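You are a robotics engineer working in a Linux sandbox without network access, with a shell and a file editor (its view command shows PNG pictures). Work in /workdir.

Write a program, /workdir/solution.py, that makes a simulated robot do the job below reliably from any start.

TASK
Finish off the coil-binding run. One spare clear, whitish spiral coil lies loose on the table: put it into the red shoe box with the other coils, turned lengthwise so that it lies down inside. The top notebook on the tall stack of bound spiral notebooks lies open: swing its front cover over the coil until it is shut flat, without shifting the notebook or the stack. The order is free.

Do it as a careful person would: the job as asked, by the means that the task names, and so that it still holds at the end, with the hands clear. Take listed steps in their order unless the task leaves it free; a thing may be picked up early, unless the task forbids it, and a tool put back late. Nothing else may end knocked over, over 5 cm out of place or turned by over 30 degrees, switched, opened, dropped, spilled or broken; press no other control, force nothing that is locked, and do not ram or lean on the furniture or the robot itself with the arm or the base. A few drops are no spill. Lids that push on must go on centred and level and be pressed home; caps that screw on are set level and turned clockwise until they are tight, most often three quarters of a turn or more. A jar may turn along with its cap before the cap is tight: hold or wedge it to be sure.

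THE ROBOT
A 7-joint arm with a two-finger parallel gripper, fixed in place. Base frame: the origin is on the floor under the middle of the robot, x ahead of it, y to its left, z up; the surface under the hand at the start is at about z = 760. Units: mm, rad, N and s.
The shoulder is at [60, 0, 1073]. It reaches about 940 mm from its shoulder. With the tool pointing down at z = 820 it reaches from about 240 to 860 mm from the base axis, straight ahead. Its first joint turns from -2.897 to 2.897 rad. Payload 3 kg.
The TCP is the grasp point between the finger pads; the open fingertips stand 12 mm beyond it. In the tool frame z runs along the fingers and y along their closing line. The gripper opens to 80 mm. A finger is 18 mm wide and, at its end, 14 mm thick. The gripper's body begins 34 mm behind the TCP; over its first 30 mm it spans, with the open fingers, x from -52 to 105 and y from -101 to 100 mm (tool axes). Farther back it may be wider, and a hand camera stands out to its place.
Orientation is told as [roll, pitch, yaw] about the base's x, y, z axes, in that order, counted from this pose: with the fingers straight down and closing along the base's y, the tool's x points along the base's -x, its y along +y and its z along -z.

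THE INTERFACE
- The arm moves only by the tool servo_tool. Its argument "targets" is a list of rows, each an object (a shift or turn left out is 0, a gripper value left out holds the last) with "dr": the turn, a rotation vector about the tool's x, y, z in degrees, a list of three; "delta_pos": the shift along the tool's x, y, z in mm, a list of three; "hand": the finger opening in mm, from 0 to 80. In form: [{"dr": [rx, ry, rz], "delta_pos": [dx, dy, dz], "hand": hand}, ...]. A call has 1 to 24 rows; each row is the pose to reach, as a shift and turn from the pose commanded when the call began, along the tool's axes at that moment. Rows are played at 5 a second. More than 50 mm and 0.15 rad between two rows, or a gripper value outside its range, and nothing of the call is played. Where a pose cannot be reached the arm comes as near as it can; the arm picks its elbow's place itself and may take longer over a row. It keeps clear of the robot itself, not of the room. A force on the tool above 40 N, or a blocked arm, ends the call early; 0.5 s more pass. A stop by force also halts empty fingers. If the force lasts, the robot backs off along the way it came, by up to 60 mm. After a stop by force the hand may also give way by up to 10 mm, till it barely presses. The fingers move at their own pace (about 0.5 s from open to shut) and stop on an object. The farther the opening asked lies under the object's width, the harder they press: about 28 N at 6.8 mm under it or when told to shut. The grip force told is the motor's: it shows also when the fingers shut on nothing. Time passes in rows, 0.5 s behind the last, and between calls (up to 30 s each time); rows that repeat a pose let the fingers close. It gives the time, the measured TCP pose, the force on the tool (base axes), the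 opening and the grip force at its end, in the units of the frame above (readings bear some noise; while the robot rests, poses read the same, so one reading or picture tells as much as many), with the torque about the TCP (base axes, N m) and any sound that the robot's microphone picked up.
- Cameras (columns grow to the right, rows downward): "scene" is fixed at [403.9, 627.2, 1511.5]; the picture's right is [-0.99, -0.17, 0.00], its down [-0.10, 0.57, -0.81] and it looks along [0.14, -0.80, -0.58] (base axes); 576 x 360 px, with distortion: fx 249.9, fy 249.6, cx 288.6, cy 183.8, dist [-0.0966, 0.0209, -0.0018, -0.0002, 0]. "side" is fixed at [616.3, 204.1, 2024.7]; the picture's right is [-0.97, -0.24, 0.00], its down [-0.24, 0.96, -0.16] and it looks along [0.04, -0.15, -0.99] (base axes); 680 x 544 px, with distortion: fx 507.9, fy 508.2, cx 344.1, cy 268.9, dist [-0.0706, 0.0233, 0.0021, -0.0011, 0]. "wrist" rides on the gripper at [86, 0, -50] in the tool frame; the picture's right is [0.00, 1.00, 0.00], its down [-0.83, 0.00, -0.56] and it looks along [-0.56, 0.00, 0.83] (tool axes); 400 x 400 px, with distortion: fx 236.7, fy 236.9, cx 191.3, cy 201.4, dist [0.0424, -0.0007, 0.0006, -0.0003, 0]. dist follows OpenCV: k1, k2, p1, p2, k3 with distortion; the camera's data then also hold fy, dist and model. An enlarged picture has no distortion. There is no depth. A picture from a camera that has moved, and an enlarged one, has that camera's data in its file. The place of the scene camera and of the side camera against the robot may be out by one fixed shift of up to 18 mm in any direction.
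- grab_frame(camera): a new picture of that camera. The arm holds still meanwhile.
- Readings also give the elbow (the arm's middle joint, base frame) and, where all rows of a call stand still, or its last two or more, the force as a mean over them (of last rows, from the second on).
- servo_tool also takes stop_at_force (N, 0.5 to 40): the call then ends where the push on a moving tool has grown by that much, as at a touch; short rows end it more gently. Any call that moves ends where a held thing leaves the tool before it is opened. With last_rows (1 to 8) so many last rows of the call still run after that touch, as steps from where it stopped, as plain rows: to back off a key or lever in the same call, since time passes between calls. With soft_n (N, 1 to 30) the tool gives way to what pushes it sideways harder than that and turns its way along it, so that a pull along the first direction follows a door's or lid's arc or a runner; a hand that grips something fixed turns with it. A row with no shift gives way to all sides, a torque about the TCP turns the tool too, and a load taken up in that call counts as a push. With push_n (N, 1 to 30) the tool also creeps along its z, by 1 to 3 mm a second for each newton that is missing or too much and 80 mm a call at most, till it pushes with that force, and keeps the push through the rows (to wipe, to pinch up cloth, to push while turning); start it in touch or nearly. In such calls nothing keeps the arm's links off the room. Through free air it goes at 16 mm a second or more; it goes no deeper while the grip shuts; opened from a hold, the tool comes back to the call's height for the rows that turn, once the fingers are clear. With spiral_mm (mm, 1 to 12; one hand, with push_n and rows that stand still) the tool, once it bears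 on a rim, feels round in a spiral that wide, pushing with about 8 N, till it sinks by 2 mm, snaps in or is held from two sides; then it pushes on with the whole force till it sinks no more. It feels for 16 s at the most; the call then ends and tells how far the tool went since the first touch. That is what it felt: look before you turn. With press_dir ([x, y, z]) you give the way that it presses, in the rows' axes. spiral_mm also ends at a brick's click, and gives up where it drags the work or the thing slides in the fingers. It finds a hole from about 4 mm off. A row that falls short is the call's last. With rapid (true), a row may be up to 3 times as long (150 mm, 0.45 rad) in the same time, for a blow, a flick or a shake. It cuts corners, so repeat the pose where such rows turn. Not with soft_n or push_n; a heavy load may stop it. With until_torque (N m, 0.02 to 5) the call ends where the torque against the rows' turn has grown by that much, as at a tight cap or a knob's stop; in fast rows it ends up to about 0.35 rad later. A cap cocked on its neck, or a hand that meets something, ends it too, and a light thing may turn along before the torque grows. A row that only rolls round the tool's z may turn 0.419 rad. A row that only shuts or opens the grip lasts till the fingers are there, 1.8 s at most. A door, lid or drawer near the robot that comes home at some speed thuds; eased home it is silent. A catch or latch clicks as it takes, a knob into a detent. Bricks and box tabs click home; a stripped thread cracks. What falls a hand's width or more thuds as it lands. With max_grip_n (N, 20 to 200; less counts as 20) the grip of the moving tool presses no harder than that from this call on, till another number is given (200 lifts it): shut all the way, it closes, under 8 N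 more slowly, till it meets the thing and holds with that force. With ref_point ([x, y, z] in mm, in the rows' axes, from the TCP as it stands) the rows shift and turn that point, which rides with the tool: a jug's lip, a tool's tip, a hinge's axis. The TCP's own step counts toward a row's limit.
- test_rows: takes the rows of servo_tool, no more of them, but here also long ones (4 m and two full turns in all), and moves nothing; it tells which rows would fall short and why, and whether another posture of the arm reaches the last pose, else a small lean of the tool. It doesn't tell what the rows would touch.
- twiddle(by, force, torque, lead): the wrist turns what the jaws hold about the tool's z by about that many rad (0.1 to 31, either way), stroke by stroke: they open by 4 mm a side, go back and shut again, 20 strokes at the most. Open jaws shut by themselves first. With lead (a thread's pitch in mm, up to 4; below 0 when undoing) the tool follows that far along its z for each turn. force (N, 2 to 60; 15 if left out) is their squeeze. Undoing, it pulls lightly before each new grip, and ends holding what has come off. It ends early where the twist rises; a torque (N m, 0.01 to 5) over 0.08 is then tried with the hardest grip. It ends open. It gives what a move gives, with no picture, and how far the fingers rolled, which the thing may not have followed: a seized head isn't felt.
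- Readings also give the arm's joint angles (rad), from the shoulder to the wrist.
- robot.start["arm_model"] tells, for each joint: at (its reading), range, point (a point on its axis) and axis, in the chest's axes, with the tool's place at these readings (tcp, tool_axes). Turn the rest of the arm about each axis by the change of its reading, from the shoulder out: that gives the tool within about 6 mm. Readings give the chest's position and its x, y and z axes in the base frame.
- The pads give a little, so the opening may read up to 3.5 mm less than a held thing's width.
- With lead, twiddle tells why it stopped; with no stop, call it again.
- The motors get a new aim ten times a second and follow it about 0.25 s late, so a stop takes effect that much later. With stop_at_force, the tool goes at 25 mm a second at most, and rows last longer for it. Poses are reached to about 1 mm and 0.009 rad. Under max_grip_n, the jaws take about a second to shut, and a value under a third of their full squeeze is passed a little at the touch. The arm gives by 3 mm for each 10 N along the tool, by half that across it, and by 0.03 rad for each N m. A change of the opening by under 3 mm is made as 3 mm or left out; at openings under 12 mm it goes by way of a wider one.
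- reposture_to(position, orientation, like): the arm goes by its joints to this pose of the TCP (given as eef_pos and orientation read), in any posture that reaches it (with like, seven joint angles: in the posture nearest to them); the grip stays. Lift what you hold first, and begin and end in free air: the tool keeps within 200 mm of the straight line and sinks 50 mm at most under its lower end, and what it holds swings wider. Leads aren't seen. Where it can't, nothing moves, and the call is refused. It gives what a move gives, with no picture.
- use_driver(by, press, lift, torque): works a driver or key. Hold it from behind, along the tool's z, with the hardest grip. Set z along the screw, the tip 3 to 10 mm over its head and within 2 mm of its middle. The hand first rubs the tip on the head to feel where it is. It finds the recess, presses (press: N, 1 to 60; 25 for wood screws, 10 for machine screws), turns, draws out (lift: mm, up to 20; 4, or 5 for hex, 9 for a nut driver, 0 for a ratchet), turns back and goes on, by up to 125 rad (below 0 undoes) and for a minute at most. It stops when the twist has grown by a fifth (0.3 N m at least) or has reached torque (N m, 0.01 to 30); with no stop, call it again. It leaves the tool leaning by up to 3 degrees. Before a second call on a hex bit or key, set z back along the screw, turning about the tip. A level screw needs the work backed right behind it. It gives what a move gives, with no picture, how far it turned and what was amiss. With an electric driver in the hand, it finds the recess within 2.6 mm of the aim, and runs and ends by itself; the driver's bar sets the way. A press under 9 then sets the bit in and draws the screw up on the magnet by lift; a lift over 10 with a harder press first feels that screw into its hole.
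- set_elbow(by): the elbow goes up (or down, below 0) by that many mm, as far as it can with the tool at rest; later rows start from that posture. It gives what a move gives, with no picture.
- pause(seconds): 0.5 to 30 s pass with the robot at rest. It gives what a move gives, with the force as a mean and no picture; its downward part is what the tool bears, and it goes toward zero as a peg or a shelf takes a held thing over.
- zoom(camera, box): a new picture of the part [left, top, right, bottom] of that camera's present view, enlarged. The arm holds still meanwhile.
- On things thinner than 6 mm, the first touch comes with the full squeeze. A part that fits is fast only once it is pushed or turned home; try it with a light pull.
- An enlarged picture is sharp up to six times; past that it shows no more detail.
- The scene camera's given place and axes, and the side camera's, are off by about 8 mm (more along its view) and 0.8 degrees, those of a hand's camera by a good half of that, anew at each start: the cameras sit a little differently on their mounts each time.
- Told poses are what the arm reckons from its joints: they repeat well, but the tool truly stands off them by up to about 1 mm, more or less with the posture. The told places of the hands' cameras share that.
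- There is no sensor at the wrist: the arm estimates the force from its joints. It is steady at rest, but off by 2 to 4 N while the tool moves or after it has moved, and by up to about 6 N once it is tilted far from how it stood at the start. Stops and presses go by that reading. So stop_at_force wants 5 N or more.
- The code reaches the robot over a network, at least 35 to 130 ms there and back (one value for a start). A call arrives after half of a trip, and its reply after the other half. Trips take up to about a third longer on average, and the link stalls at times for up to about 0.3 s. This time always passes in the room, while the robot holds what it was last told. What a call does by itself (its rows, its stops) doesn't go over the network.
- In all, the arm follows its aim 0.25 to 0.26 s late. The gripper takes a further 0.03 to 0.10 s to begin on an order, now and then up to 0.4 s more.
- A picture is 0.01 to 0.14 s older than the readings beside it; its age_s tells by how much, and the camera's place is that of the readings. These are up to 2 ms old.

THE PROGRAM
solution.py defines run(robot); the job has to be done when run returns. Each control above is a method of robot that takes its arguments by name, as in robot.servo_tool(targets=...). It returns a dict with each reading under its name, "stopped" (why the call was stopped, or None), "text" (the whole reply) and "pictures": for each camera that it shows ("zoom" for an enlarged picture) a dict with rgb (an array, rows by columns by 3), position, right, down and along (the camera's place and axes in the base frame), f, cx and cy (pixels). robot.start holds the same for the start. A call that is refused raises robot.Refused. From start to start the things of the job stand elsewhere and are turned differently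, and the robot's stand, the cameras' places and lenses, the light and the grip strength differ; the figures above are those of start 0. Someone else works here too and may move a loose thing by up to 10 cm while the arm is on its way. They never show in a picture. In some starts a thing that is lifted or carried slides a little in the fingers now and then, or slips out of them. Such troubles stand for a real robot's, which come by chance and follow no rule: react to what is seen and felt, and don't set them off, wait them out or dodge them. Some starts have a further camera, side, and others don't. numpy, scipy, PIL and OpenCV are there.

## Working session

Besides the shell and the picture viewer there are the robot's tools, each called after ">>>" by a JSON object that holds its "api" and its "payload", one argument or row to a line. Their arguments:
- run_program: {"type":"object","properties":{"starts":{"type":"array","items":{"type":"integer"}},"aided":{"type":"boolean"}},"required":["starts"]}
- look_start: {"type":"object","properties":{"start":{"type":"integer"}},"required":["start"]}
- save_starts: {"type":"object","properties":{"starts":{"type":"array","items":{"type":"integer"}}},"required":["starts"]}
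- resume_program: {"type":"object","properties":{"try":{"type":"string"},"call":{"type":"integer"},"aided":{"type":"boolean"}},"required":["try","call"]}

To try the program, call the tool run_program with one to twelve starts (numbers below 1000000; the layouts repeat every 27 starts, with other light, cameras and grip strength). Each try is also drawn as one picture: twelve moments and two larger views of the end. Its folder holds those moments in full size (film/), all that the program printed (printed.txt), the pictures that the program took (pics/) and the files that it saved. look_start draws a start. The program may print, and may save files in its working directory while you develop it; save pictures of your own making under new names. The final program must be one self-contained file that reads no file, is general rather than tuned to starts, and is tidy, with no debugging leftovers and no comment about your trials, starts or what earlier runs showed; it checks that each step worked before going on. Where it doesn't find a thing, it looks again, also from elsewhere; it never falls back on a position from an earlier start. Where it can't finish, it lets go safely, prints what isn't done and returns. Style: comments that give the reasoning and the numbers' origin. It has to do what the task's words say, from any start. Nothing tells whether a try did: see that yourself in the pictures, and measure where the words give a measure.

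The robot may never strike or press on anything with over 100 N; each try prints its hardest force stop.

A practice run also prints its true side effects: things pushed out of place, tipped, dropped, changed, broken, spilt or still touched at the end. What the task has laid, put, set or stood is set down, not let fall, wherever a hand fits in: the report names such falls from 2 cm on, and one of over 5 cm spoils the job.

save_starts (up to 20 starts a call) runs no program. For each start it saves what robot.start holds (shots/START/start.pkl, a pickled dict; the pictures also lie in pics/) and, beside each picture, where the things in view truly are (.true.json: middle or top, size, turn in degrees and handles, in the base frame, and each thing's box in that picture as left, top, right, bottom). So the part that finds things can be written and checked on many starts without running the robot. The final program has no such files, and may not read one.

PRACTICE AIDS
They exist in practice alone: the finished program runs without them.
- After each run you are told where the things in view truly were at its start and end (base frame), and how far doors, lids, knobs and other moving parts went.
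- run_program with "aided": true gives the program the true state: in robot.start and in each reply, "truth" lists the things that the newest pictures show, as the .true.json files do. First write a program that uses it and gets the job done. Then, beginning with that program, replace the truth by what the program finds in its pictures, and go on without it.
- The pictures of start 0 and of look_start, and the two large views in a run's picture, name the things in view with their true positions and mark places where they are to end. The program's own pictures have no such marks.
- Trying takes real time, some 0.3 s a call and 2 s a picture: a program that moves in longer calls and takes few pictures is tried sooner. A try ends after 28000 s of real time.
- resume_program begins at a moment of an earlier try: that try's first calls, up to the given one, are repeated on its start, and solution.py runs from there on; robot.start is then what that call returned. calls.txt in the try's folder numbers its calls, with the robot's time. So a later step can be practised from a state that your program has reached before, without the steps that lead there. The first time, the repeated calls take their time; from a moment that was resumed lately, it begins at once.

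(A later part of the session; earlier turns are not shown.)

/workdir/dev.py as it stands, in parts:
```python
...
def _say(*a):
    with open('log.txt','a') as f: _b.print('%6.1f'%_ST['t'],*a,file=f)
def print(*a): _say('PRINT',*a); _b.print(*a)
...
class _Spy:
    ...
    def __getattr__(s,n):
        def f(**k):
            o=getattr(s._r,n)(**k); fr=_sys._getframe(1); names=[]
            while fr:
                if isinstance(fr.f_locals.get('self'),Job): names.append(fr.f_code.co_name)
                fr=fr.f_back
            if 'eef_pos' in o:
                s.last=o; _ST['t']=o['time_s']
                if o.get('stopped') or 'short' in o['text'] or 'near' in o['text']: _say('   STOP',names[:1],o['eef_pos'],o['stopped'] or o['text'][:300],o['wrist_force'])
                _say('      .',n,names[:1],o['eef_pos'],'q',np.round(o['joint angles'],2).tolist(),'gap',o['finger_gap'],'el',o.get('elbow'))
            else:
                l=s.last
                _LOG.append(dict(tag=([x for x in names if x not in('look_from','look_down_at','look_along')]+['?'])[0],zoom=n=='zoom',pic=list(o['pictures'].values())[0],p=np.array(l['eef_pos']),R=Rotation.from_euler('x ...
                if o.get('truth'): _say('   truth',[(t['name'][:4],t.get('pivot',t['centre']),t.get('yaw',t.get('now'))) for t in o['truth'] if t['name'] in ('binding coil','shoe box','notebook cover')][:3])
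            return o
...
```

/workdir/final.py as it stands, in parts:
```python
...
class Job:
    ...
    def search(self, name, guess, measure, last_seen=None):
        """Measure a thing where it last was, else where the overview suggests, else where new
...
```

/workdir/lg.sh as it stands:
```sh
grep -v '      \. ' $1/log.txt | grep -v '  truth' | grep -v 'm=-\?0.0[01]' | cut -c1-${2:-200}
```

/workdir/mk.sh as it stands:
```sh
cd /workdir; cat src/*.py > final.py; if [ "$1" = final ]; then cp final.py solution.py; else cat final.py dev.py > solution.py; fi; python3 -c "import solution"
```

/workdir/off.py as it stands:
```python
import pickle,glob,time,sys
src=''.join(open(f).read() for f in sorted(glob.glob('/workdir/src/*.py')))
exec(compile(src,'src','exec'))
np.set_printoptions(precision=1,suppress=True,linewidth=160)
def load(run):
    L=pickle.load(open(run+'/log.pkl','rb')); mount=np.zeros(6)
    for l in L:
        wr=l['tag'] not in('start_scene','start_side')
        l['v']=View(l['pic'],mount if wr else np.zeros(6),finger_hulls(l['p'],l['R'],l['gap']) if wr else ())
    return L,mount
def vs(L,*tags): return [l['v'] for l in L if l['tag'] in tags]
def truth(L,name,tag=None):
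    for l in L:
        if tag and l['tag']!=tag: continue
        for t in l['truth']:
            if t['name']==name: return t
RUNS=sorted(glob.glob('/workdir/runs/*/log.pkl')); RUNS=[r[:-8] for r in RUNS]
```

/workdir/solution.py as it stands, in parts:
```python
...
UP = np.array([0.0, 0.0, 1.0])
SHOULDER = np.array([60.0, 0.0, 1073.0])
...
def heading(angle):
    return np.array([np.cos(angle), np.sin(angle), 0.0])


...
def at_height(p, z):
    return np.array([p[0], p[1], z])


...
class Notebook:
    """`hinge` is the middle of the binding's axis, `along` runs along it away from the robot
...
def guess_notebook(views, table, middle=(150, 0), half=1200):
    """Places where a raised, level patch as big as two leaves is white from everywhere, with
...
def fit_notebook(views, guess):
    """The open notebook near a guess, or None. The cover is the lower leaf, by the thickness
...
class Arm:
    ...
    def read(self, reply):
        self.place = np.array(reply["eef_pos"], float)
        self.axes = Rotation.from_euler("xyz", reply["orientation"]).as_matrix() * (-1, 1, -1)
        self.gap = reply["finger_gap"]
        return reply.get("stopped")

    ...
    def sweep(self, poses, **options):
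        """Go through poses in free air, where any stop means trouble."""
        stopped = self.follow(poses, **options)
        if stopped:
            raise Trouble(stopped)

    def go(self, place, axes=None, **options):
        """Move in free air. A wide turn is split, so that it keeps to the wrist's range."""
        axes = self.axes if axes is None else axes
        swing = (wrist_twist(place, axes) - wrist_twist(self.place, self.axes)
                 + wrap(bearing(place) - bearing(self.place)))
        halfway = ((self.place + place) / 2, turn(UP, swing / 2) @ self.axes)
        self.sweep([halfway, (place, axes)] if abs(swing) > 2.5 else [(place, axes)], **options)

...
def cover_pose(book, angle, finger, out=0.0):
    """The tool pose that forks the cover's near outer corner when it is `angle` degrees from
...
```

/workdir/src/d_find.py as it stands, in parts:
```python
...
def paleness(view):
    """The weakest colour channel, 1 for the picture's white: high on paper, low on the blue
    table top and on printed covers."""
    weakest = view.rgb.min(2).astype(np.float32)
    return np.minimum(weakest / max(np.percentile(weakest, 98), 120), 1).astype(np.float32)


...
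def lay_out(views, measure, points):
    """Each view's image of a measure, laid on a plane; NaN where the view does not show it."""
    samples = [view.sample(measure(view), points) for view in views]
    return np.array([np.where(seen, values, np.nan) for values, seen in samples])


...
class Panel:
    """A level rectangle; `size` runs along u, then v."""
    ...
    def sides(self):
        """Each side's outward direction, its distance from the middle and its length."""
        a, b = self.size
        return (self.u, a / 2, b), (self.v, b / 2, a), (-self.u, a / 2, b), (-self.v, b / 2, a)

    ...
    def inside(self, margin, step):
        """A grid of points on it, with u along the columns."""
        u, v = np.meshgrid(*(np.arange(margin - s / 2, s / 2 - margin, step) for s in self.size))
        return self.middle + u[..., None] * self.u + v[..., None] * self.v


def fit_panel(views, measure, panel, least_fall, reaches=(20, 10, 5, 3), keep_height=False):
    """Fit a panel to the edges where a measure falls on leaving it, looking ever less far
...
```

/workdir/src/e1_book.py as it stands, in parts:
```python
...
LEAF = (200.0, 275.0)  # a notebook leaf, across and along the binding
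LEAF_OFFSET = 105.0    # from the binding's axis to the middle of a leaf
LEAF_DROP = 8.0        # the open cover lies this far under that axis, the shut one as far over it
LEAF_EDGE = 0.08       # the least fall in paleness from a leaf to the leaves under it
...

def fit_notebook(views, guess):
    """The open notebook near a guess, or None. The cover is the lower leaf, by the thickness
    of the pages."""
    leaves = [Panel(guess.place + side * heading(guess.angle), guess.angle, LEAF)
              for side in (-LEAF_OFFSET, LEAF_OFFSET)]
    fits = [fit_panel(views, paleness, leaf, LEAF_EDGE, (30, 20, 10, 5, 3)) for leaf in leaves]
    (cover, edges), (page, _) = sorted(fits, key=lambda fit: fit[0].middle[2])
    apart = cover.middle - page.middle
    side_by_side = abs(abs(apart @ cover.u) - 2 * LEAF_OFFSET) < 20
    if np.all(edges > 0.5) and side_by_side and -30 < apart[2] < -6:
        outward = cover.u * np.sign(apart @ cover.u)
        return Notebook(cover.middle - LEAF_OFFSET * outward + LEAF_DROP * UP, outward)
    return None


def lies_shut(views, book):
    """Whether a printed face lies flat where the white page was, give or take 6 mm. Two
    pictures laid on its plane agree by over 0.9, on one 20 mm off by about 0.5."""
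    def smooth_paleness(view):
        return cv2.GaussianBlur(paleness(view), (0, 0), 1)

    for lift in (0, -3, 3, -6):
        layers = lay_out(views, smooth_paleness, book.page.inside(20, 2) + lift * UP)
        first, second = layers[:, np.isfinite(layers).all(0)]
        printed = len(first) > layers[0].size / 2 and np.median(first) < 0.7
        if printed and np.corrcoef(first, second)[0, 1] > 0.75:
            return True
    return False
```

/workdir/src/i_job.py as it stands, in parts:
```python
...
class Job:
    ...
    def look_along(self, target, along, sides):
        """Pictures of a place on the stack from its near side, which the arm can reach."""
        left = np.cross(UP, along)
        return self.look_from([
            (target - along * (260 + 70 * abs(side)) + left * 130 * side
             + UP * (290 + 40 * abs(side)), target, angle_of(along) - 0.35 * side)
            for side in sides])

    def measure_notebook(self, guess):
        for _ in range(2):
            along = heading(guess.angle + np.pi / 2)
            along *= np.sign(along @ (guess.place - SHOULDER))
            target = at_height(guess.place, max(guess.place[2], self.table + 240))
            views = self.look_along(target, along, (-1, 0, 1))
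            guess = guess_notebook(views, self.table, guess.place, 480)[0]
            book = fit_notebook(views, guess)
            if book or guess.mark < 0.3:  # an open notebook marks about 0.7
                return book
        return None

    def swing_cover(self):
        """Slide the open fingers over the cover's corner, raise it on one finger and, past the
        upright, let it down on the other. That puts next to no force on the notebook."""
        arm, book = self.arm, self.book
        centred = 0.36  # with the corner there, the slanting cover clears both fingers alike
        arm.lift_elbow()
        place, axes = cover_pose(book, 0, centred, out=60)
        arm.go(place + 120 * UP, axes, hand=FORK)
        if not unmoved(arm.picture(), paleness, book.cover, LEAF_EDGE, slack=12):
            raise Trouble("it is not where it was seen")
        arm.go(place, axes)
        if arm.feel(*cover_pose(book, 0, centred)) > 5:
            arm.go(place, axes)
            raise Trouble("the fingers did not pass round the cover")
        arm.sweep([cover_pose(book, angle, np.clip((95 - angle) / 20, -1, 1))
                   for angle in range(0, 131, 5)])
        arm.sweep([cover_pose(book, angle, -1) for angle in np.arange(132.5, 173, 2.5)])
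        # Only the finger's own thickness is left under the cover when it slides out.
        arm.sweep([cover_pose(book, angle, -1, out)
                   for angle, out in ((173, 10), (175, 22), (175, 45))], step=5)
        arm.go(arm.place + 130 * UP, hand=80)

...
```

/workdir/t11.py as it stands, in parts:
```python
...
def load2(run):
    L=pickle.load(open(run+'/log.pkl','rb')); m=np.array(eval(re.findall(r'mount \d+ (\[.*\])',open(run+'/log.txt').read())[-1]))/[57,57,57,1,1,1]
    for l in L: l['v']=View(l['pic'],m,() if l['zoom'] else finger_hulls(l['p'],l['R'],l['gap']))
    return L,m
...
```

```bash
cd /workdir && python3 - <<'E'
p='src/i_job.py'; s=open(p).read()
old=s[s.index('    def measure_notebook'):s.index('    def swing_cover')]
new='''    def measure_notebook(self, guess):
        """Pictures aimed beside it give its height poorly, so a rough guess takes two looks."""
        for _ in range(3):
            along = heading(guess.angle + np.pi / 2)
            along *= np.sign(along @ (guess.place - SHOULDER))
            target = at_height(guess.place, max(guess.place[2], self.table + 240))
            views = self.look_along(target, along, (-1, 0, 1))
            guess = guess_notebook(views, self.table, guess.place, 480)[0]
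            book = fit_notebook(views, guess)
            aimed = book and np.linalg.norm(book.hinge - target) < 60 and book.along @ along > 0.96
            if aimed or guess.mark < 0.3:  # an open notebook marks about 0.7
                break
        return book

'''
s=s.replace(old,new)
old=s[s.index('        arm.sweep([cover_pose(book, angle, -1) for angle in np.arange(132.5'):s.index('        arm.go(arm.place + 130 * UP, hand=80)')]
new='''        # A finger that touched the page would drag the notebook along. At 170 degrees it is
        # 11 mm over it, twice what the height may be off; the cover sinks as it slides out.
        arm.sweep([cover_pose(book, angle, -1) for angle in np.linspace(132.5, 170, 16)])
        arm.go(*cover_pose(book, 170, -1, out=45), step=5)
'''
s=s.replace(old,new); open(p,'w').write(s)
p='dev.py'; s=open(p).read()
s=s.replace("                _say('      .',n","                if 'hud' in o['text'] or 'ound' in o['text'] or 'heard' in o['text']: _say('   SOUND',names[:1],[x for x in o['text'].splitlines() if 'hud' in x or 'ound' in x or 'heard' in x])\n                _say('      .',n")
open(p,'w').write(s)
E
cat > inj5.py <<'E'

_sw=Job.swing_cover
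def _bad_sw(job):
    r=np.random.default_rng(int(job.arm.robot.start['pictures']['wrist']['rgb'].sum()))
    d=np.array([r.choice([-7,7]),r.choice([-7,7]),r.choice([-9,-9,5])])
    print('inject',d); job.book=Notebook(job.book.hinge+d,job.book.outward)
    return _sw(job)
Job.swing_cover=_bad_sw
Job.stow_coil=lambda job: None
unmoved=lambda *a,**k: True
E
sh mk.sh && cat inj5.py >> solution.py; for r in runs/01[4-9]_*; do grep -m1 'guess_notebook' $r/log.txt | cut -c26-100; done | awk 'NR%2'
```

```text
[G(0.69 [ 846.    0. 1010.] 90°), G(0.66 [886.   0. 985.] 90°), G(0.65 [ 82
[G(0.43 [ 846.   96. 1010.] 90°), G(0.40 [ 742.   64. 1035.] 54°), G(0.39 [
[G(0.43 [ 742.   32. 1035.] 54°), G(0.43 [ 854.   48. 1010.] 90°), G(0.42 [
[G(0.70 [ 846.   48. 1010.] 90°), G(0.67 [ 814.   40. 1035.] 90°), G(0.61 [
[G(0.74 [ 846.  -56. 1010.] 90°), G(0.72 [878. -56. 985.] 90°), G(0.70 [ 81
[G(0.47 [870. -56. 985.] 90°), G(0.44 [ 838.  -56. 1010.] 90°), G(0.40 [894
[G(0.73 [ 606. -608. 1035.] 42°), G(0.73 [ 638. -640. 1010.] 48°), G(0.62 [
[G(0.70 [ 862.    0. 1010.] 90°), G(0.68 [ 830.   -8. 1035.] 90°), G(0.63 [
[G(0.73 [ 606. -608. 1035.] 42°), G(0.73 [ 638. -640. 1010.] 48°), G(0.62 [
[G(0.42 [ 846.    0. 1010.] 90°), G(0.40 [886.   0. 985.] 90°), G(0.38 [ 75
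[G(0.69 [ 854.    0. 1010.] 90°), G(0.65 [ 822.   -8. 1035.] 90°), G(0.65 [
[G(0.63 [ 854.   48. 1010.] 90°), G(0.62 [ 822.   40. 1035.] 90°), G(0.57 [
[G(0.71 [ 846.   48. 1010.] 90°), G(0.68 [ 822.   40. 1035.] 90°), G(0.61 [
[G(0.70 [ 846.    0. 1010.] 90°), G(0.68 [886.   0. 985.] 90°), G(0.66 [ 82
[G(0.43 [ 846.   96. 1010.] 90°), G(0.40 [ 758.   72. 1035.] 60°), G(0.38 [
[G(0.43 [ 846.   48. 1010.] 90°), G(0.43 [ 742.   32. 1035.] 54°), G(0.42 [
[G(0.70 [ 846.   48. 1010.] 90°), G(0.67 [ 814.   40. 1035.] 90°), G(0.61 [
[G(0.70 [ 846.    0. 1010.] 90°), G(0.67 [886.   0. 985.] 90°), G(0.65 [ 82
[G(0.42 [ 846.   96. 1010.] 90°), G(0.40 [ 758.   72. 1035.] 60°), G(0.39 [
[G(0.74 [ 846.  -56. 1010.] 90°), G(0.71 [886. -56. 985.] 90°), G(0.70 [ 81
```

>>> {"api": "run_program", "payload": {
  "starts": [61,54,59,63,55,56],
  "aided": true
}}

```text
start 61: the program ran to its end; ended at 138 s after 92 calls; force stops 0; side effects: none; picture: runs/021_start61/film.png
truly, at the start (base frame, mm): binding coil middle [635.0, 338.0, 775.0], turned -1.0 degrees; shoe box middle [368.0, -190.0, 816.0], turned -40.0 degrees; notebook cover middle [853.0, 158.0, 1012.0], turned to 180.0 degrees (shut 0.0, open 180.0)
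truly, at the end (base frame, mm): binding coil middle [635.0, 338.0, 775.0], turned -1.0 degrees; shoe box middle [368.0, -190.0, 816.0], turned -40.0 degrees; notebook cover middle [849.0, -68.0, 1028.0], turned to -0.0 degrees (shut 0.0, open 180.0); spiral notebook middle [849.0, -50.0, 1020.0], turned -91.0 degrees; spiral notebook middle [847.0, -85.0, 1003.0], turned 89.0 degrees; spiral notebook middle [847.0, -47.0, 986.0], turned -91.0 degrees
truly, parts that move: notebook cover turns from 0 (shut) to 180 (open) degrees: 180 at the start, -0 to 180 on the way, -0 at the end
inject [7 7 5]

start 54: the program ran to its end; ended at 57 s after 32 calls; force stops 0; side effects: none; picture: runs/021_start54/film.png
truly, at the start (base frame, mm): binding coil middle [635.0, 288.0, 775.0], turned -1.0 degrees; shoe box middle [529.0, -109.0, 816.0], turned -14.0 degrees; notebook cover middle [853.0, 108.0, 1012.0], turned to 180.0 degrees (shut 0.0, open 180.0)
truly, at the end (base frame, mm): binding coil middle [635.0, 288.0, 775.0], turned -1.0 degrees; shoe box middle [529.0, -109.0, 816.0], turned -14.0 degrees; notebook cover middle [849.0, -118.0, 1028.0], turned to -0.0 degrees (shut 0.0, open 180.0); spiral notebook middle [849.0, -101.0, 1020.0], turned -91.0 degrees; spiral notebook middle [847.0, -97.0, 986.0], turned -91.0 degrees; spiral notebook middle [847.0, -135.0, 1003.0], turned 89.0 degrees
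truly, parts that move: notebook cover turns from 0 (shut) to 180 (open) degrees: 180 at the start, -0 to 180 on the way, -0 at the end
inject [-7  7 -9]

start 59: the program ran to its end; ended at 54 s after 32 calls; force stops 0; side effects: none; picture: runs/021_start59/film.png
truly, at the start (base frame, mm): binding coil middle [688.0, -210.0, 775.0], turned -46.0 degrees; shoe box middle [265.0, -394.0, 816.0], turned -76.0 degrees; notebook cover middle [715.0, -491.0, 1012.0], turned to 180.0 degrees (shut 0.0, open 180.0)
truly, at the end (base frame, mm): binding coil middle [688.0, -210.0, 775.0], turned -46.0 degrees; shoe box middle [265.0, -394.0, 816.0], turned -76.0 degrees; notebook cover middle [552.0, -648.0, 1028.0], turned to -0.0 degrees (shut 0.0, open 180.0); spiral notebook middle [565.0, -636.0, 1020.0], turned -136.0 degrees; spiral notebook middle [539.0, -659.0, 1003.0], turned 44.0 degrees; spiral notebook middle [566.0, -632.0, 986.0], turned -136.0 degrees
truly, parts that move: notebook cover turns from 0 (shut) to 180 (open) degrees: 180 at the start, -0 to 180 on the way, -0 at the end
inject [ 7 -7 -9]

start 63: the program ran to its end; ended at 53 s after 32 calls; force stops 0; side effects: none; picture: runs/021_start63/film.png
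truly, at the start (base frame, mm): binding coil middle [635.0, 338.0, 775.0], turned -1.0 degrees; shoe box middle [410.0, -34.0, 816.0], turned -96.0 degrees; notebook cover middle [853.0, 158.0, 1012.0], turned to 180.0 degrees (shut 0.0, open 180.0)
truly, at the end (base frame, mm): binding coil middle [635.0, 338.0, 775.0], turned -1.0 degrees; shoe box middle [410.0, -34.0, 816.0], turned -96.0 degrees; notebook cover middle [849.0, -68.0, 1028.0], turned to -0.0 degrees (shut 0.0, open 180.0); spiral notebook middle [849.0, -50.0, 1020.0], turned -91.0 degrees; spiral notebook middle [847.0, -47.0, 986.0], turned -91.0 degrees; spiral notebook middle [847.0, -85.0, 1003.0], turned 89.0 degrees
truly, parts that move: notebook cover turns from 0 (shut) to 180 (open) degrees: 180 at the start, -0 to 180 on the way, -0 at the end
inject [-7  7 -9]

start 55: the program ran to its end; ended at 56 s after 32 calls; force stops 0; side effects: none; picture: runs/021_start55/film.png
truly, at the start (base frame, mm): binding coil middle [635.0, 238.0, 775.0], turned -1.0 degrees; shoe box middle [413.0, -150.0, 816.0], turned -76.0 degrees; notebook cover middle [853.0, 58.0, 1012.0], turned to 180.0 degrees (shut 0.0, open 180.0)
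truly, at the end (base frame, mm): binding coil middle [635.0, 238.0, 775.0], turned -1.0 degrees; shoe box middle [413.0, -150.0, 816.0], turned -76.0 degrees; notebook cover middle [849.0, -168.0, 1028.0], turned to -0.0 degrees (shut 0.0, open 180.0); spiral notebook middle [849.0, -150.0, 1020.0], turned -91.0 degrees; spiral notebook middle [847.0, -185.0, 1003.0], turned 89.0 degrees; spiral notebook middle [847.0, -147.0, 986.0], turned -91.0 degrees
truly, parts that move: notebook cover turns from 0 (shut) to 180 (open) degrees: 180 at the start, -0 to 180 on the way, -0 at the end
inject [-7 -7 -9]

start 56: the program ran to its end; ended at 55 s after 32 calls; force stops 0; side effects: none; picture: runs/021_start56/film.png
truly, at the start (base frame, mm): binding coil middle [635.0, 388.0, 775.0], turned -1.0 degrees; shoe box middle [383.0, -157.0, 816.0], turned -135.0 degrees; notebook cover middle [853.0, 208.0, 1012.0], turned to 180.0 degrees (shut 0.0, open 180.0)
truly, at the end (base frame, mm): binding coil middle [635.0, 388.0, 775.0], turned -1.0 degrees; shoe box middle [383.0, -157.0, 816.0], turned -135.0 degrees; notebook cover middle [849.0, -18.0, 1028.0], turned to -0.0 degrees (shut 0.0, open 180.0); spiral notebook middle [849.0, -1.0, 1020.0], turned -91.0 degrees; spiral notebook middle [847.0, -35.0, 1003.0], turned 89.0 degrees; spiral notebook middle [847.0, 3.0, 986.0], turned -91.0 degrees
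truly, parts that move: notebook cover turns from 0 (shut) to 180 (open) degrees: 180 at the start, -0 to 180 on the way, -0 at the end
inject [ 7 -7  5]
```

```bash
cd /workdir && grep -h SOUND runs/021_*/log.txt | head; sh lg.sh runs/021_start61 200 | grep -v mount | head -50
```

```text
  49.8    SOUND ['swing_cover'] ['heard: thud']
  49.6    SOUND ['swing_cover'] ['heard: thud']
  49.7    SOUND ['swing_cover'] ['heard: thud']
  48.5    SOUND ['swing_cover'] ['heard: thud']
 131.7    SOUND ['swing_cover'] ['heard: thud']
  47.0    SOUND ['swing_cover'] ['heard: thud']
  13.4 guess_notebook -> [G(0.42 [ 750.   32. 1035.] 60°), G(0.42 [ 846.   48. 1010.] 90°), G(0.41 [838. -64. 910.] 174°)]
  26.1 guess_notebook -> [G(0.60 [ 846.   48. 1010.] 90°), G(0.53 [ 822.   56. 1035.] 90°), G(0.53 [870.  40. 985.] 90°)]
  26.1 fit_panel -> [Panel([ 811.9  -56.7 1024.5] 89.2°), [0.94, 0.19, 0.91, 0.0]]
  26.1 fit_panel -> [Panel([ 850.1  153.7 1010. ] 89.3°), [1.0, 1.0, 0.69, 0.89]]
  26.1 fit_notebook -> Book([ 848.9   48.7 1018. ] -0.7°)
  34.1 guess_notebook -> [G(0.58 [ 846.   48. 1010.] 90°), G(0.52 [878.  48. 985.] 90°), G(0.48 [ 830.   48. 1035.] 90°)]
  34.1 fit_panel -> [Panel([ 804.9  -57.4 1024.7] 89.2°), [0.93, 0.27, 0.96, 0.0]]
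  34.1 fit_panel -> [Panel([ 851.5  153.6 1010.8] 89.1°), [0.85, 1.0, 0.45, 0.93]]
  34.1 fit_notebook -> None
  41.9 guess_notebook -> [G(0.57 [ 846.   48. 1010.] 90°), G(0.51 [870.  48. 985.] 90°), G(0.48 [ 822.   48. 1035.] 84°)]
  41.9 fit_panel -> [Panel([ 804.1  -56.8 1024.4] 89.2°), [0.94, 0.28, 0.96, 0.0]]
  41.9 fit_panel -> [Panel([ 851.1  153.1 1010.9] 89.1°), [0.87, 0.69, 0.49, 0.44]]
  41.9 fit_notebook -> None
  50.2 guess_notebook -> [G(0.57 [ 846.   48. 1010.] 90°), G(0.51 [878.  48. 985.] 90°), G(0.49 [ 830.   48. 1035.] 90°)]
  50.2 fit_panel -> [Panel([ 821.5  -57.  1024.7] 89.0°), [0.97, 0.41, 0.97, 0.0]]
  50.2 fit_panel -> [Panel([ 851.1  153.6 1010.7] 89.0°), [0.85, 1.0, 0.47, 0.94]]
  50.2 fit_notebook -> None
  59.9 guess_notebook -> [G(0.57 [ 846.   48. 1010.] 90°), G(0.51 [870.  48. 985.] 90°), G(0.48 [ 822.   48. 1035.] 84°)]
  59.9 fit_panel -> [Panel([ 822.5  -56.1 1024. ] 89.0°), [0.96, 0.37, 0.86, 0.0]]
  59.9 fit_panel -> [Panel([ 851.   154.2 1011.7] 89.0°), [0.85, 0.75, 0.43, 0.64]]
  59.9 fit_notebook -> None
  67.5 guess_notebook -> [G(0.57 [ 846.   48. 1010.] 90°), G(0.51 [878.  48. 985.] 90°), G(0.48 [ 830.   48. 1035.] 90°)]
  67.5 fit_panel -> [Panel([ 821.2  -57.  1025.2] 88.9°), [0.96, 0.38, 0.97, 0.0]]
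  67.5 fit_panel -> [Panel([ 851.1  153.5 1010.9] 89.0°), [0.85, 1.0, 0.5, 0.95]]
  67.5 fit_notebook -> None
  86.2 guess_notebook -> [G(0.39 [838. -64. 910.] 174°), G(0.38 [822. -64. 935.] 174°), G(0.38 [ 734.   32. 1035.] 54°)]
  94.4    STOP ['look_from'] [645.2, -56.3, 1324.6] time_s: 94.4
eef_pos: [645.2, -56.3, 1324.6]
orientation: [0.178, -0.255, 1.606]
wrist_force: [1.6, 0.6, 1.1]
ft_torque: [-0.04, 0.15, 0.05]
finger_gap: 79.9
gripper_force: 0.1
joint angles: [-0.035, 0.634, -0.464, 0.457, 0.562, 2.314, -1.742]
elbow: [305.0, -45.8, 1284.0]
out of reach, approached a [1.6, 0.6, 1.1]
  95.2    STOP ['look_from'] [646.7, -57.4, 1323.2] time_s: 95.2
eef_pos: [646.7, -57.4, 1323.2]
orientation: [0.176, -0.255, 1.597]
wrist_force: [1.3, -0.6, 1.9]
ft_torque: [0.03, 0.16, 0.03]
finger_gap: 79.9
gripper_force: 0.1
joint angles: [-0.04, 0.635, -0.456, 0.457, 0.559, 2.309, -1.733]
elbow: [305.9, -46.2, 1283.0]
out of reach, approached as [1.3, -0.6, 1.9]
  96.3    STOP ['look_from'] [651.9, -81.0, 1322.9] time_s: 96.3
eef_pos: [651.9, -81.0, 1322.9]
orientation: [0.152, -0.27, 1.55]
wrist_force: [2.0, -0.3, 0.6]
```

View /workdir/runs/021_start61/film.png

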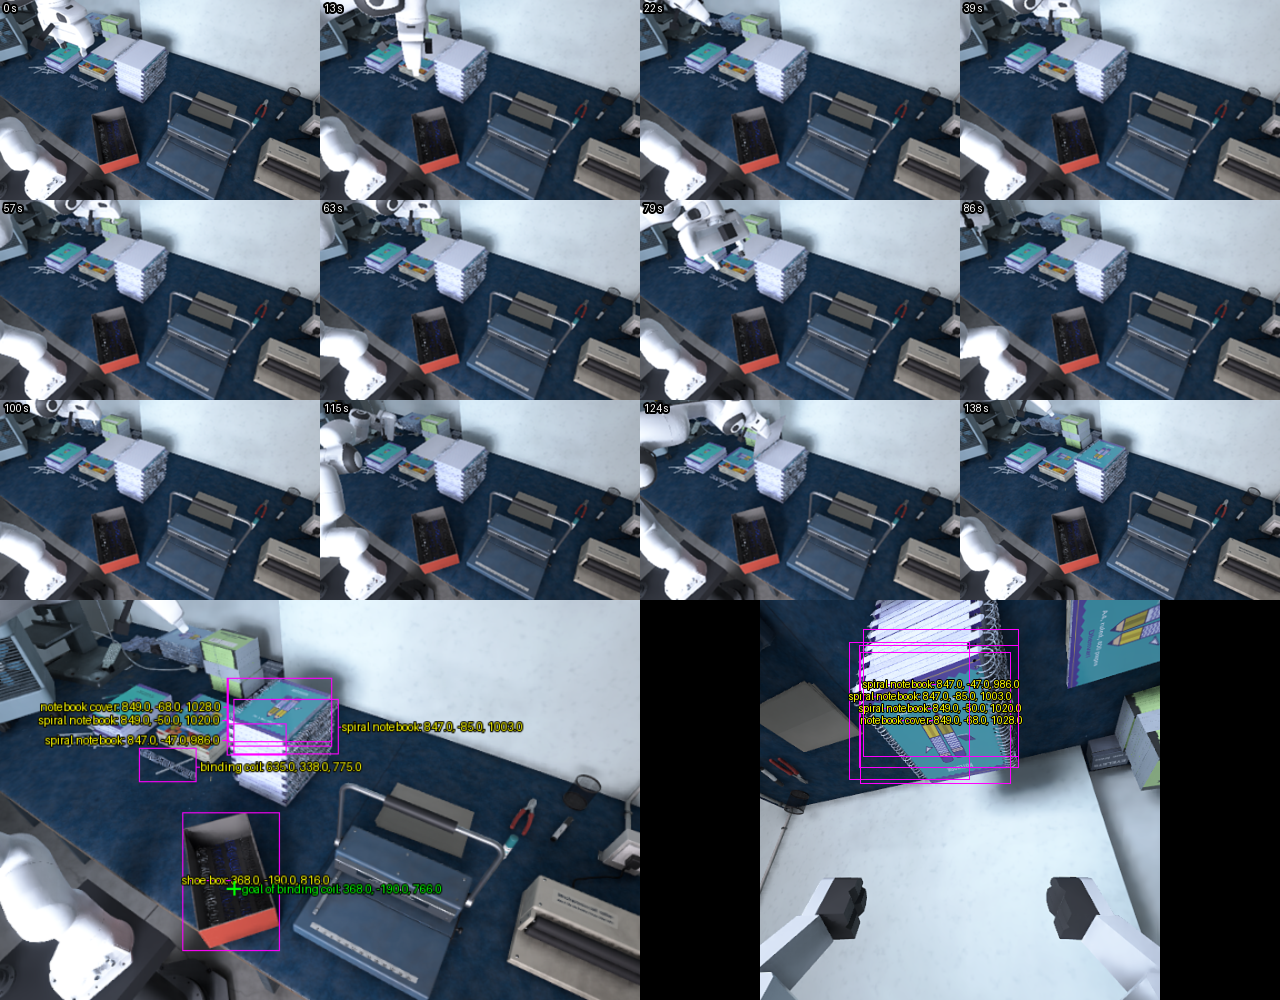

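```bash
cd /workdir && cat > t25.py <<'E'
from t11 import *
rows=[]
for r in ['runs/021_start61','runs/021_start56','runs/021_start54']:
    L,m=load2(r); V=vs(L,'measure_notebook'); V=V[3:6] if len(V)>3 else V
    rows.append(np.hstack([v.rgb[:300] for v in V]+[np.dstack([paleness(V[1])[:300]*255]*3).astype(np.uint8)]))
cv2.imwrite('v/a.png',np.vstack(rows)[...,::-1])
E
python3 t25.py; for r in runs/01[2-9]_* runs/021*; do grep -B2 -m1 'fit_notebook' $r/log.txt | grep fit_panel | sed 's/.*Panel(\[ *[-0-9.]* *[-0-9.]* *\([0-9.]*\).*), \[/\1 [/' | sort -n | tr '\n' ' '; echo $r; done | sort -t, -k3 | awk 'NR<=14 || NR%6==0'
```

```text
1013.4 [0.85, 1.0, 0.53, 0.78]] 1028.3 [0.93, 0.28, 0.96, 0.0]] runs/014_start61
1015.2 [0.94, 1.0, 0.6, 0.97]] 1030.9 [0.97, 0.63, 0.96, 0.0]] runs/016_start72
1016.7 [1.0, 1.0, 0.6, 0.98]] 1031.2 [0.99, 0.13, 0.99, 0.0]] runs/013_start47
1014.5 [0.91, 1.0, 0.62, 0.98]] 1029.1 [0.96, 0.19, 0.97, 0.0]] runs/018_start58
1006.8 [1.0, 1.0, 0.64, 0.87]] 1020. [0.89, 0.15, 0.74, 0.0]] runs/018_start61
1010. [1.0, 1.0, 0.69, 0.89]] 1024.5 [0.94, 0.19, 0.91, 0.0]] runs/021_start61
1015.2 [0.94, 1.0, 0.69, 0.99]] 1031.3 [0.97, 0.4, 0.96, 0.0]] runs/012_start40
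1012.9 [1.0, 1.0, 0.7, 0.95]] 1028.2 [0.94, 0.2, 0.94, 0.0]] runs/013_start32
1014.1 [1.0, 1.0, 0.71, 0.97]] 1029.1 [1.0, 0.82, 1.0, 0.4]] runs/013_start51
1015.1 [1.0, 1.0, 0.71, 0.98]] 1029.9 [0.93, 0.82, 1.0, 0.44]] runs/012_start41
1013.8 [0.9, 1.0, 0.71, 0.99]] 1028.4 [0.97, 0.35, 0.97, 0.0]] runs/017_start58
1015.1 [1.0, 1.0, 0.72, 0.96]] 1029.2 [1.0, 0.67, 0.94, 0.42]] runs/012_start28
1014.8 [1.0, 1.0, 0.72, 0.97]] 1029.5 [1.0, 1.0, 1.0, 0.46]] runs/014_start57
1013.6 [1.0, 1.0, 0.73, 0.95]] 1028.6 [1.0, 0.07, 0.93, 0.28]] runs/013_start48
1015.1 [1.0, 1.0, 0.74, 0.97]] 1029.5 [1.0, 0.77, 1.0, 0.44]] runs/018_start57
1014.6 [0.83, 1.0, 0.8, 0.68]] 1028.5 [0.83, 0.42, 0.79, 0.0]] runs/016_start70
1018.9 [1.0, 1.0, 0.83, 0.97]] 1033.1 [1.0, 0.87, 1.0, 0.68]] runs/012_start27
1012.4 [0.96, 1.0, 0.85, 0.99]] 1028.5 [0.92, 0.53, 0.96, 0.0]] runs/014_start56
1015. [0.97, 1.0, 0.88, 0.97]] 1029.5 [1.0, 0.77, 1.0, 0.69]] runs/013_start39
1011.4 [1.0, 1.0, 0.9, 0.99]] 1026.4 [0.97, 0.59, 0.98, 0.0]] runs/015_start64
1016.6 [1.0, 1.0, 0.93, 0.88]] 1030.2 [1.0, 0.95, 1.0, 0.95]] runs/012_start29
1014.9 [1.0, 1.0, 0.97, 0.98]] 1029.9 [1.0, 0.91, 1.0, 1.0]] runs/014_start54
1016.4 [1.0, 1.0, 0.99, 0.98]] 1032. [1.0, 0.92, 1.0, 1.0]] runs/013_start53
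```

View /workdir/v/a.png

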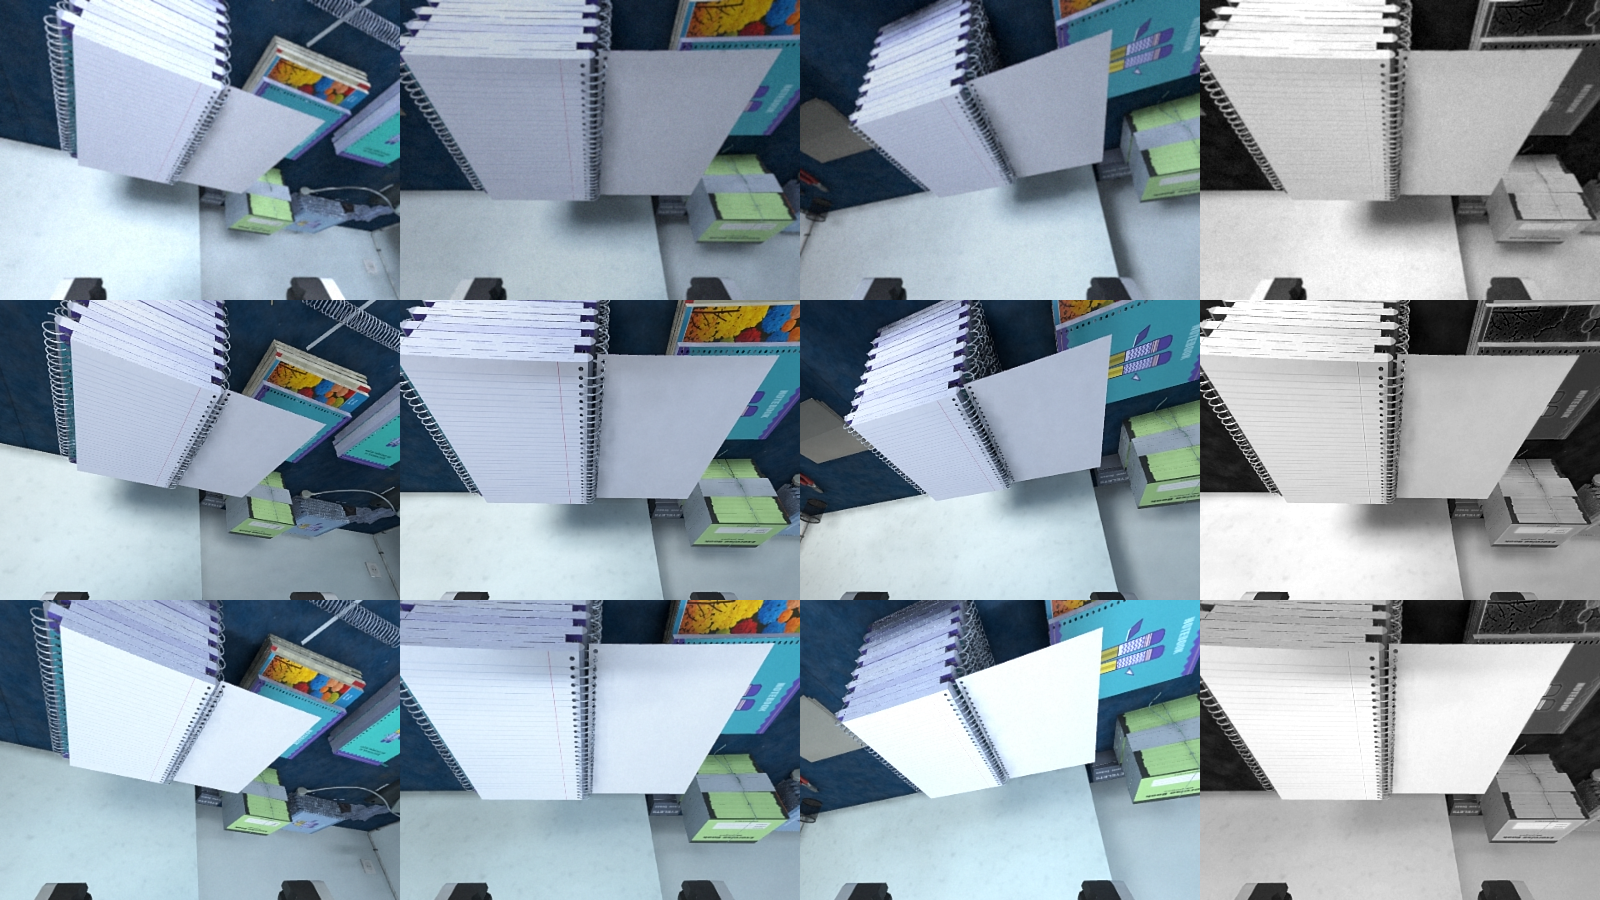

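```bash
cd /workdir && python3 - <<'E'
p='src/e1_book.py'; s=open(p).read()
old=s[s.index('def fit_notebook'):s.index('def lies_shut')]
new='''def fit_notebook(views, guess):
    """The open notebook near a guess, or None. The cover is the lower leaf, by the thickness
    of the pages. Only its near and outer edges have to be crisp: the binding frays the inner
    one, and the far one may have a white wall behind it."""
    leaves = [Panel(guess.place + side * heading(guess.angle), guess.angle, LEAF)
              for side in (-LEAF_OFFSET, LEAF_OFFSET)]
    fits = [fit_panel(views, paleness, leaf, LEAF_EDGE, (30, 20, 10, 5, 3)) for leaf in leaves]
    (cover, edges), (page, _) = sorted(fits, key=lambda fit: fit[0].middle[2])
    apart = cover.middle - page.middle
    if abs(abs(apart @ cover.u) - 2 * LEAF_OFFSET) > 20 or not -30 < apart[2] < -6:
        return None
    outward = cover.u * np.sign(apart @ cover.u)
    book = Notebook(cover.middle - LEAF_OFFSET * outward + LEAF_DROP * UP, outward)
    at_corner = [out @ (outward - book.along) > 0 for out, _, _ in cover.sides()]
    return book if np.all(edges[at_corner] > 0.5) else None


'''
s=s.replace(old,new); open(p,'w').write(s)
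p='dev.py'; s=open(p).read()
s+='''
_ls=lies_shut
def lies_shut(views,book):
    o=[]
    for lift in (0,-3,3,-6):
        layers=lay_out(views,lambda v:cv2.GaussianBlur(paleness(v),(0,0),1),book.page.inside(20,2)+lift*UP)
        a,b=layers[:,np.isfinite(layers).all(0)]; o.append((np.corrcoef(a,b)[0,1],np.median(a),len(a)/layers[0].size))
    _say('shutq %.2f %.2f %.2f'%max(o)); return _ls(views,book)
'''
open(p,'w').write(s)
E
sh mk.sh
cat > mg.py <<'E'
# margins of every threshold, one line per run
import sys,re,glob,json,numpy as np
HT={}
for f in glob.glob('shots/*/pics/*true.json')+glob.glob('shots/*/*true.json'):
    j=json.load(open(f)); j=j if isinstance(j,list) else j.get('things',[]); n=int(f.split('/')[1])%27
    for t in j:
        if t['name']=='notebook cover': HT[n,'h']=np.array(t['pivot'])
        if t['name']=='shoe box': HT[n,'b']=np.array(t['centre'])+(0,0,56)
        if t['name']=='binding coil' and abs(t['centre'][2]-775)<1.5: HT[n,'c']=np.array(t['centre'])
def vec(s): return np.array([float(x) for x in s.split()])
def f0(v): return ','.join('%.0f'%x for x in v).replace('-0,','0,')
for r in sys.argv[1:]:
    t=open(r+'/log.txt').read(); n=int(r.split('start')[1])%27; o=[]
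    try:
        o.append('nb'+'/'.join(x[1:] for x in re.findall(r'guess_notebook -> \[G\((\S+)',t)))
        o.append('e('+f0(vec(re.findall(r'fit_notebook -> Book\(\[(.*?)\]',t)[-1])-HT[n,'h'])+')')
        o.append('sh'+re.search(r'shutq (\S+ \S+)',t).group(1).replace('0.','.').replace(' ','/'))
        o.append('bx'+'/'.join(x[1:] for x in re.findall(r'guess_box -> \[G\((\S+)',t)))
        o.append('e('+f0(vec(re.search(r'fit_box -> Panel\(\[(.*?)\]',t).group(1))-HT[n,'b'])[:-2]+')')
        m=re.search(r'measure_coil -> \[Coil\(\[(.*?)\].*?m=0(\S\S\S)',t); o.append('c'+m.group(2)+'e('+f0(vec(m.group(1))-HT[n,'c'])+')')
        o.append('st'+min(re.findall(r'm=-?0(\S\S\S)\)\n[^\n]*still_there',t)))
        o.append('f'+','.join('%.0f'%float(x) for x in re.findall(r'feel -> (\S+)',t)[1:]))
        H=np.array([[float(x) for x in h] for h in re.findall(r'fit_hold -> H\((\S+?),(\S+?)°,',t)]); o.append('d%.0f s%.0f..%.0f'%(H[:,0].max(),H[:,1].min(),H[:,1].max()))
        W=[np.array(eval(x)) for x in re.findall(r'pale_wire_in -> (.*)',t)]; o.append('g%.2f'%(W[-1]/W[0]).min())
    except Exception as e: o.append('ERR'+repr(e)[:40])
    for l in t.splitlines():
        if 'False' in l or '> None' in l and ('fit_' in l or 'measure' in l) or 'RAISED' in l or 'PRINT' in l: o.append('!!'+l[7:70])
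        if 'STOP' in l and 'as much as was asked' not in l: o.append('!!'+l[7:100])
    print(r.split('start')[-1],' '.join(o))
E
```

```text
(no output)
```

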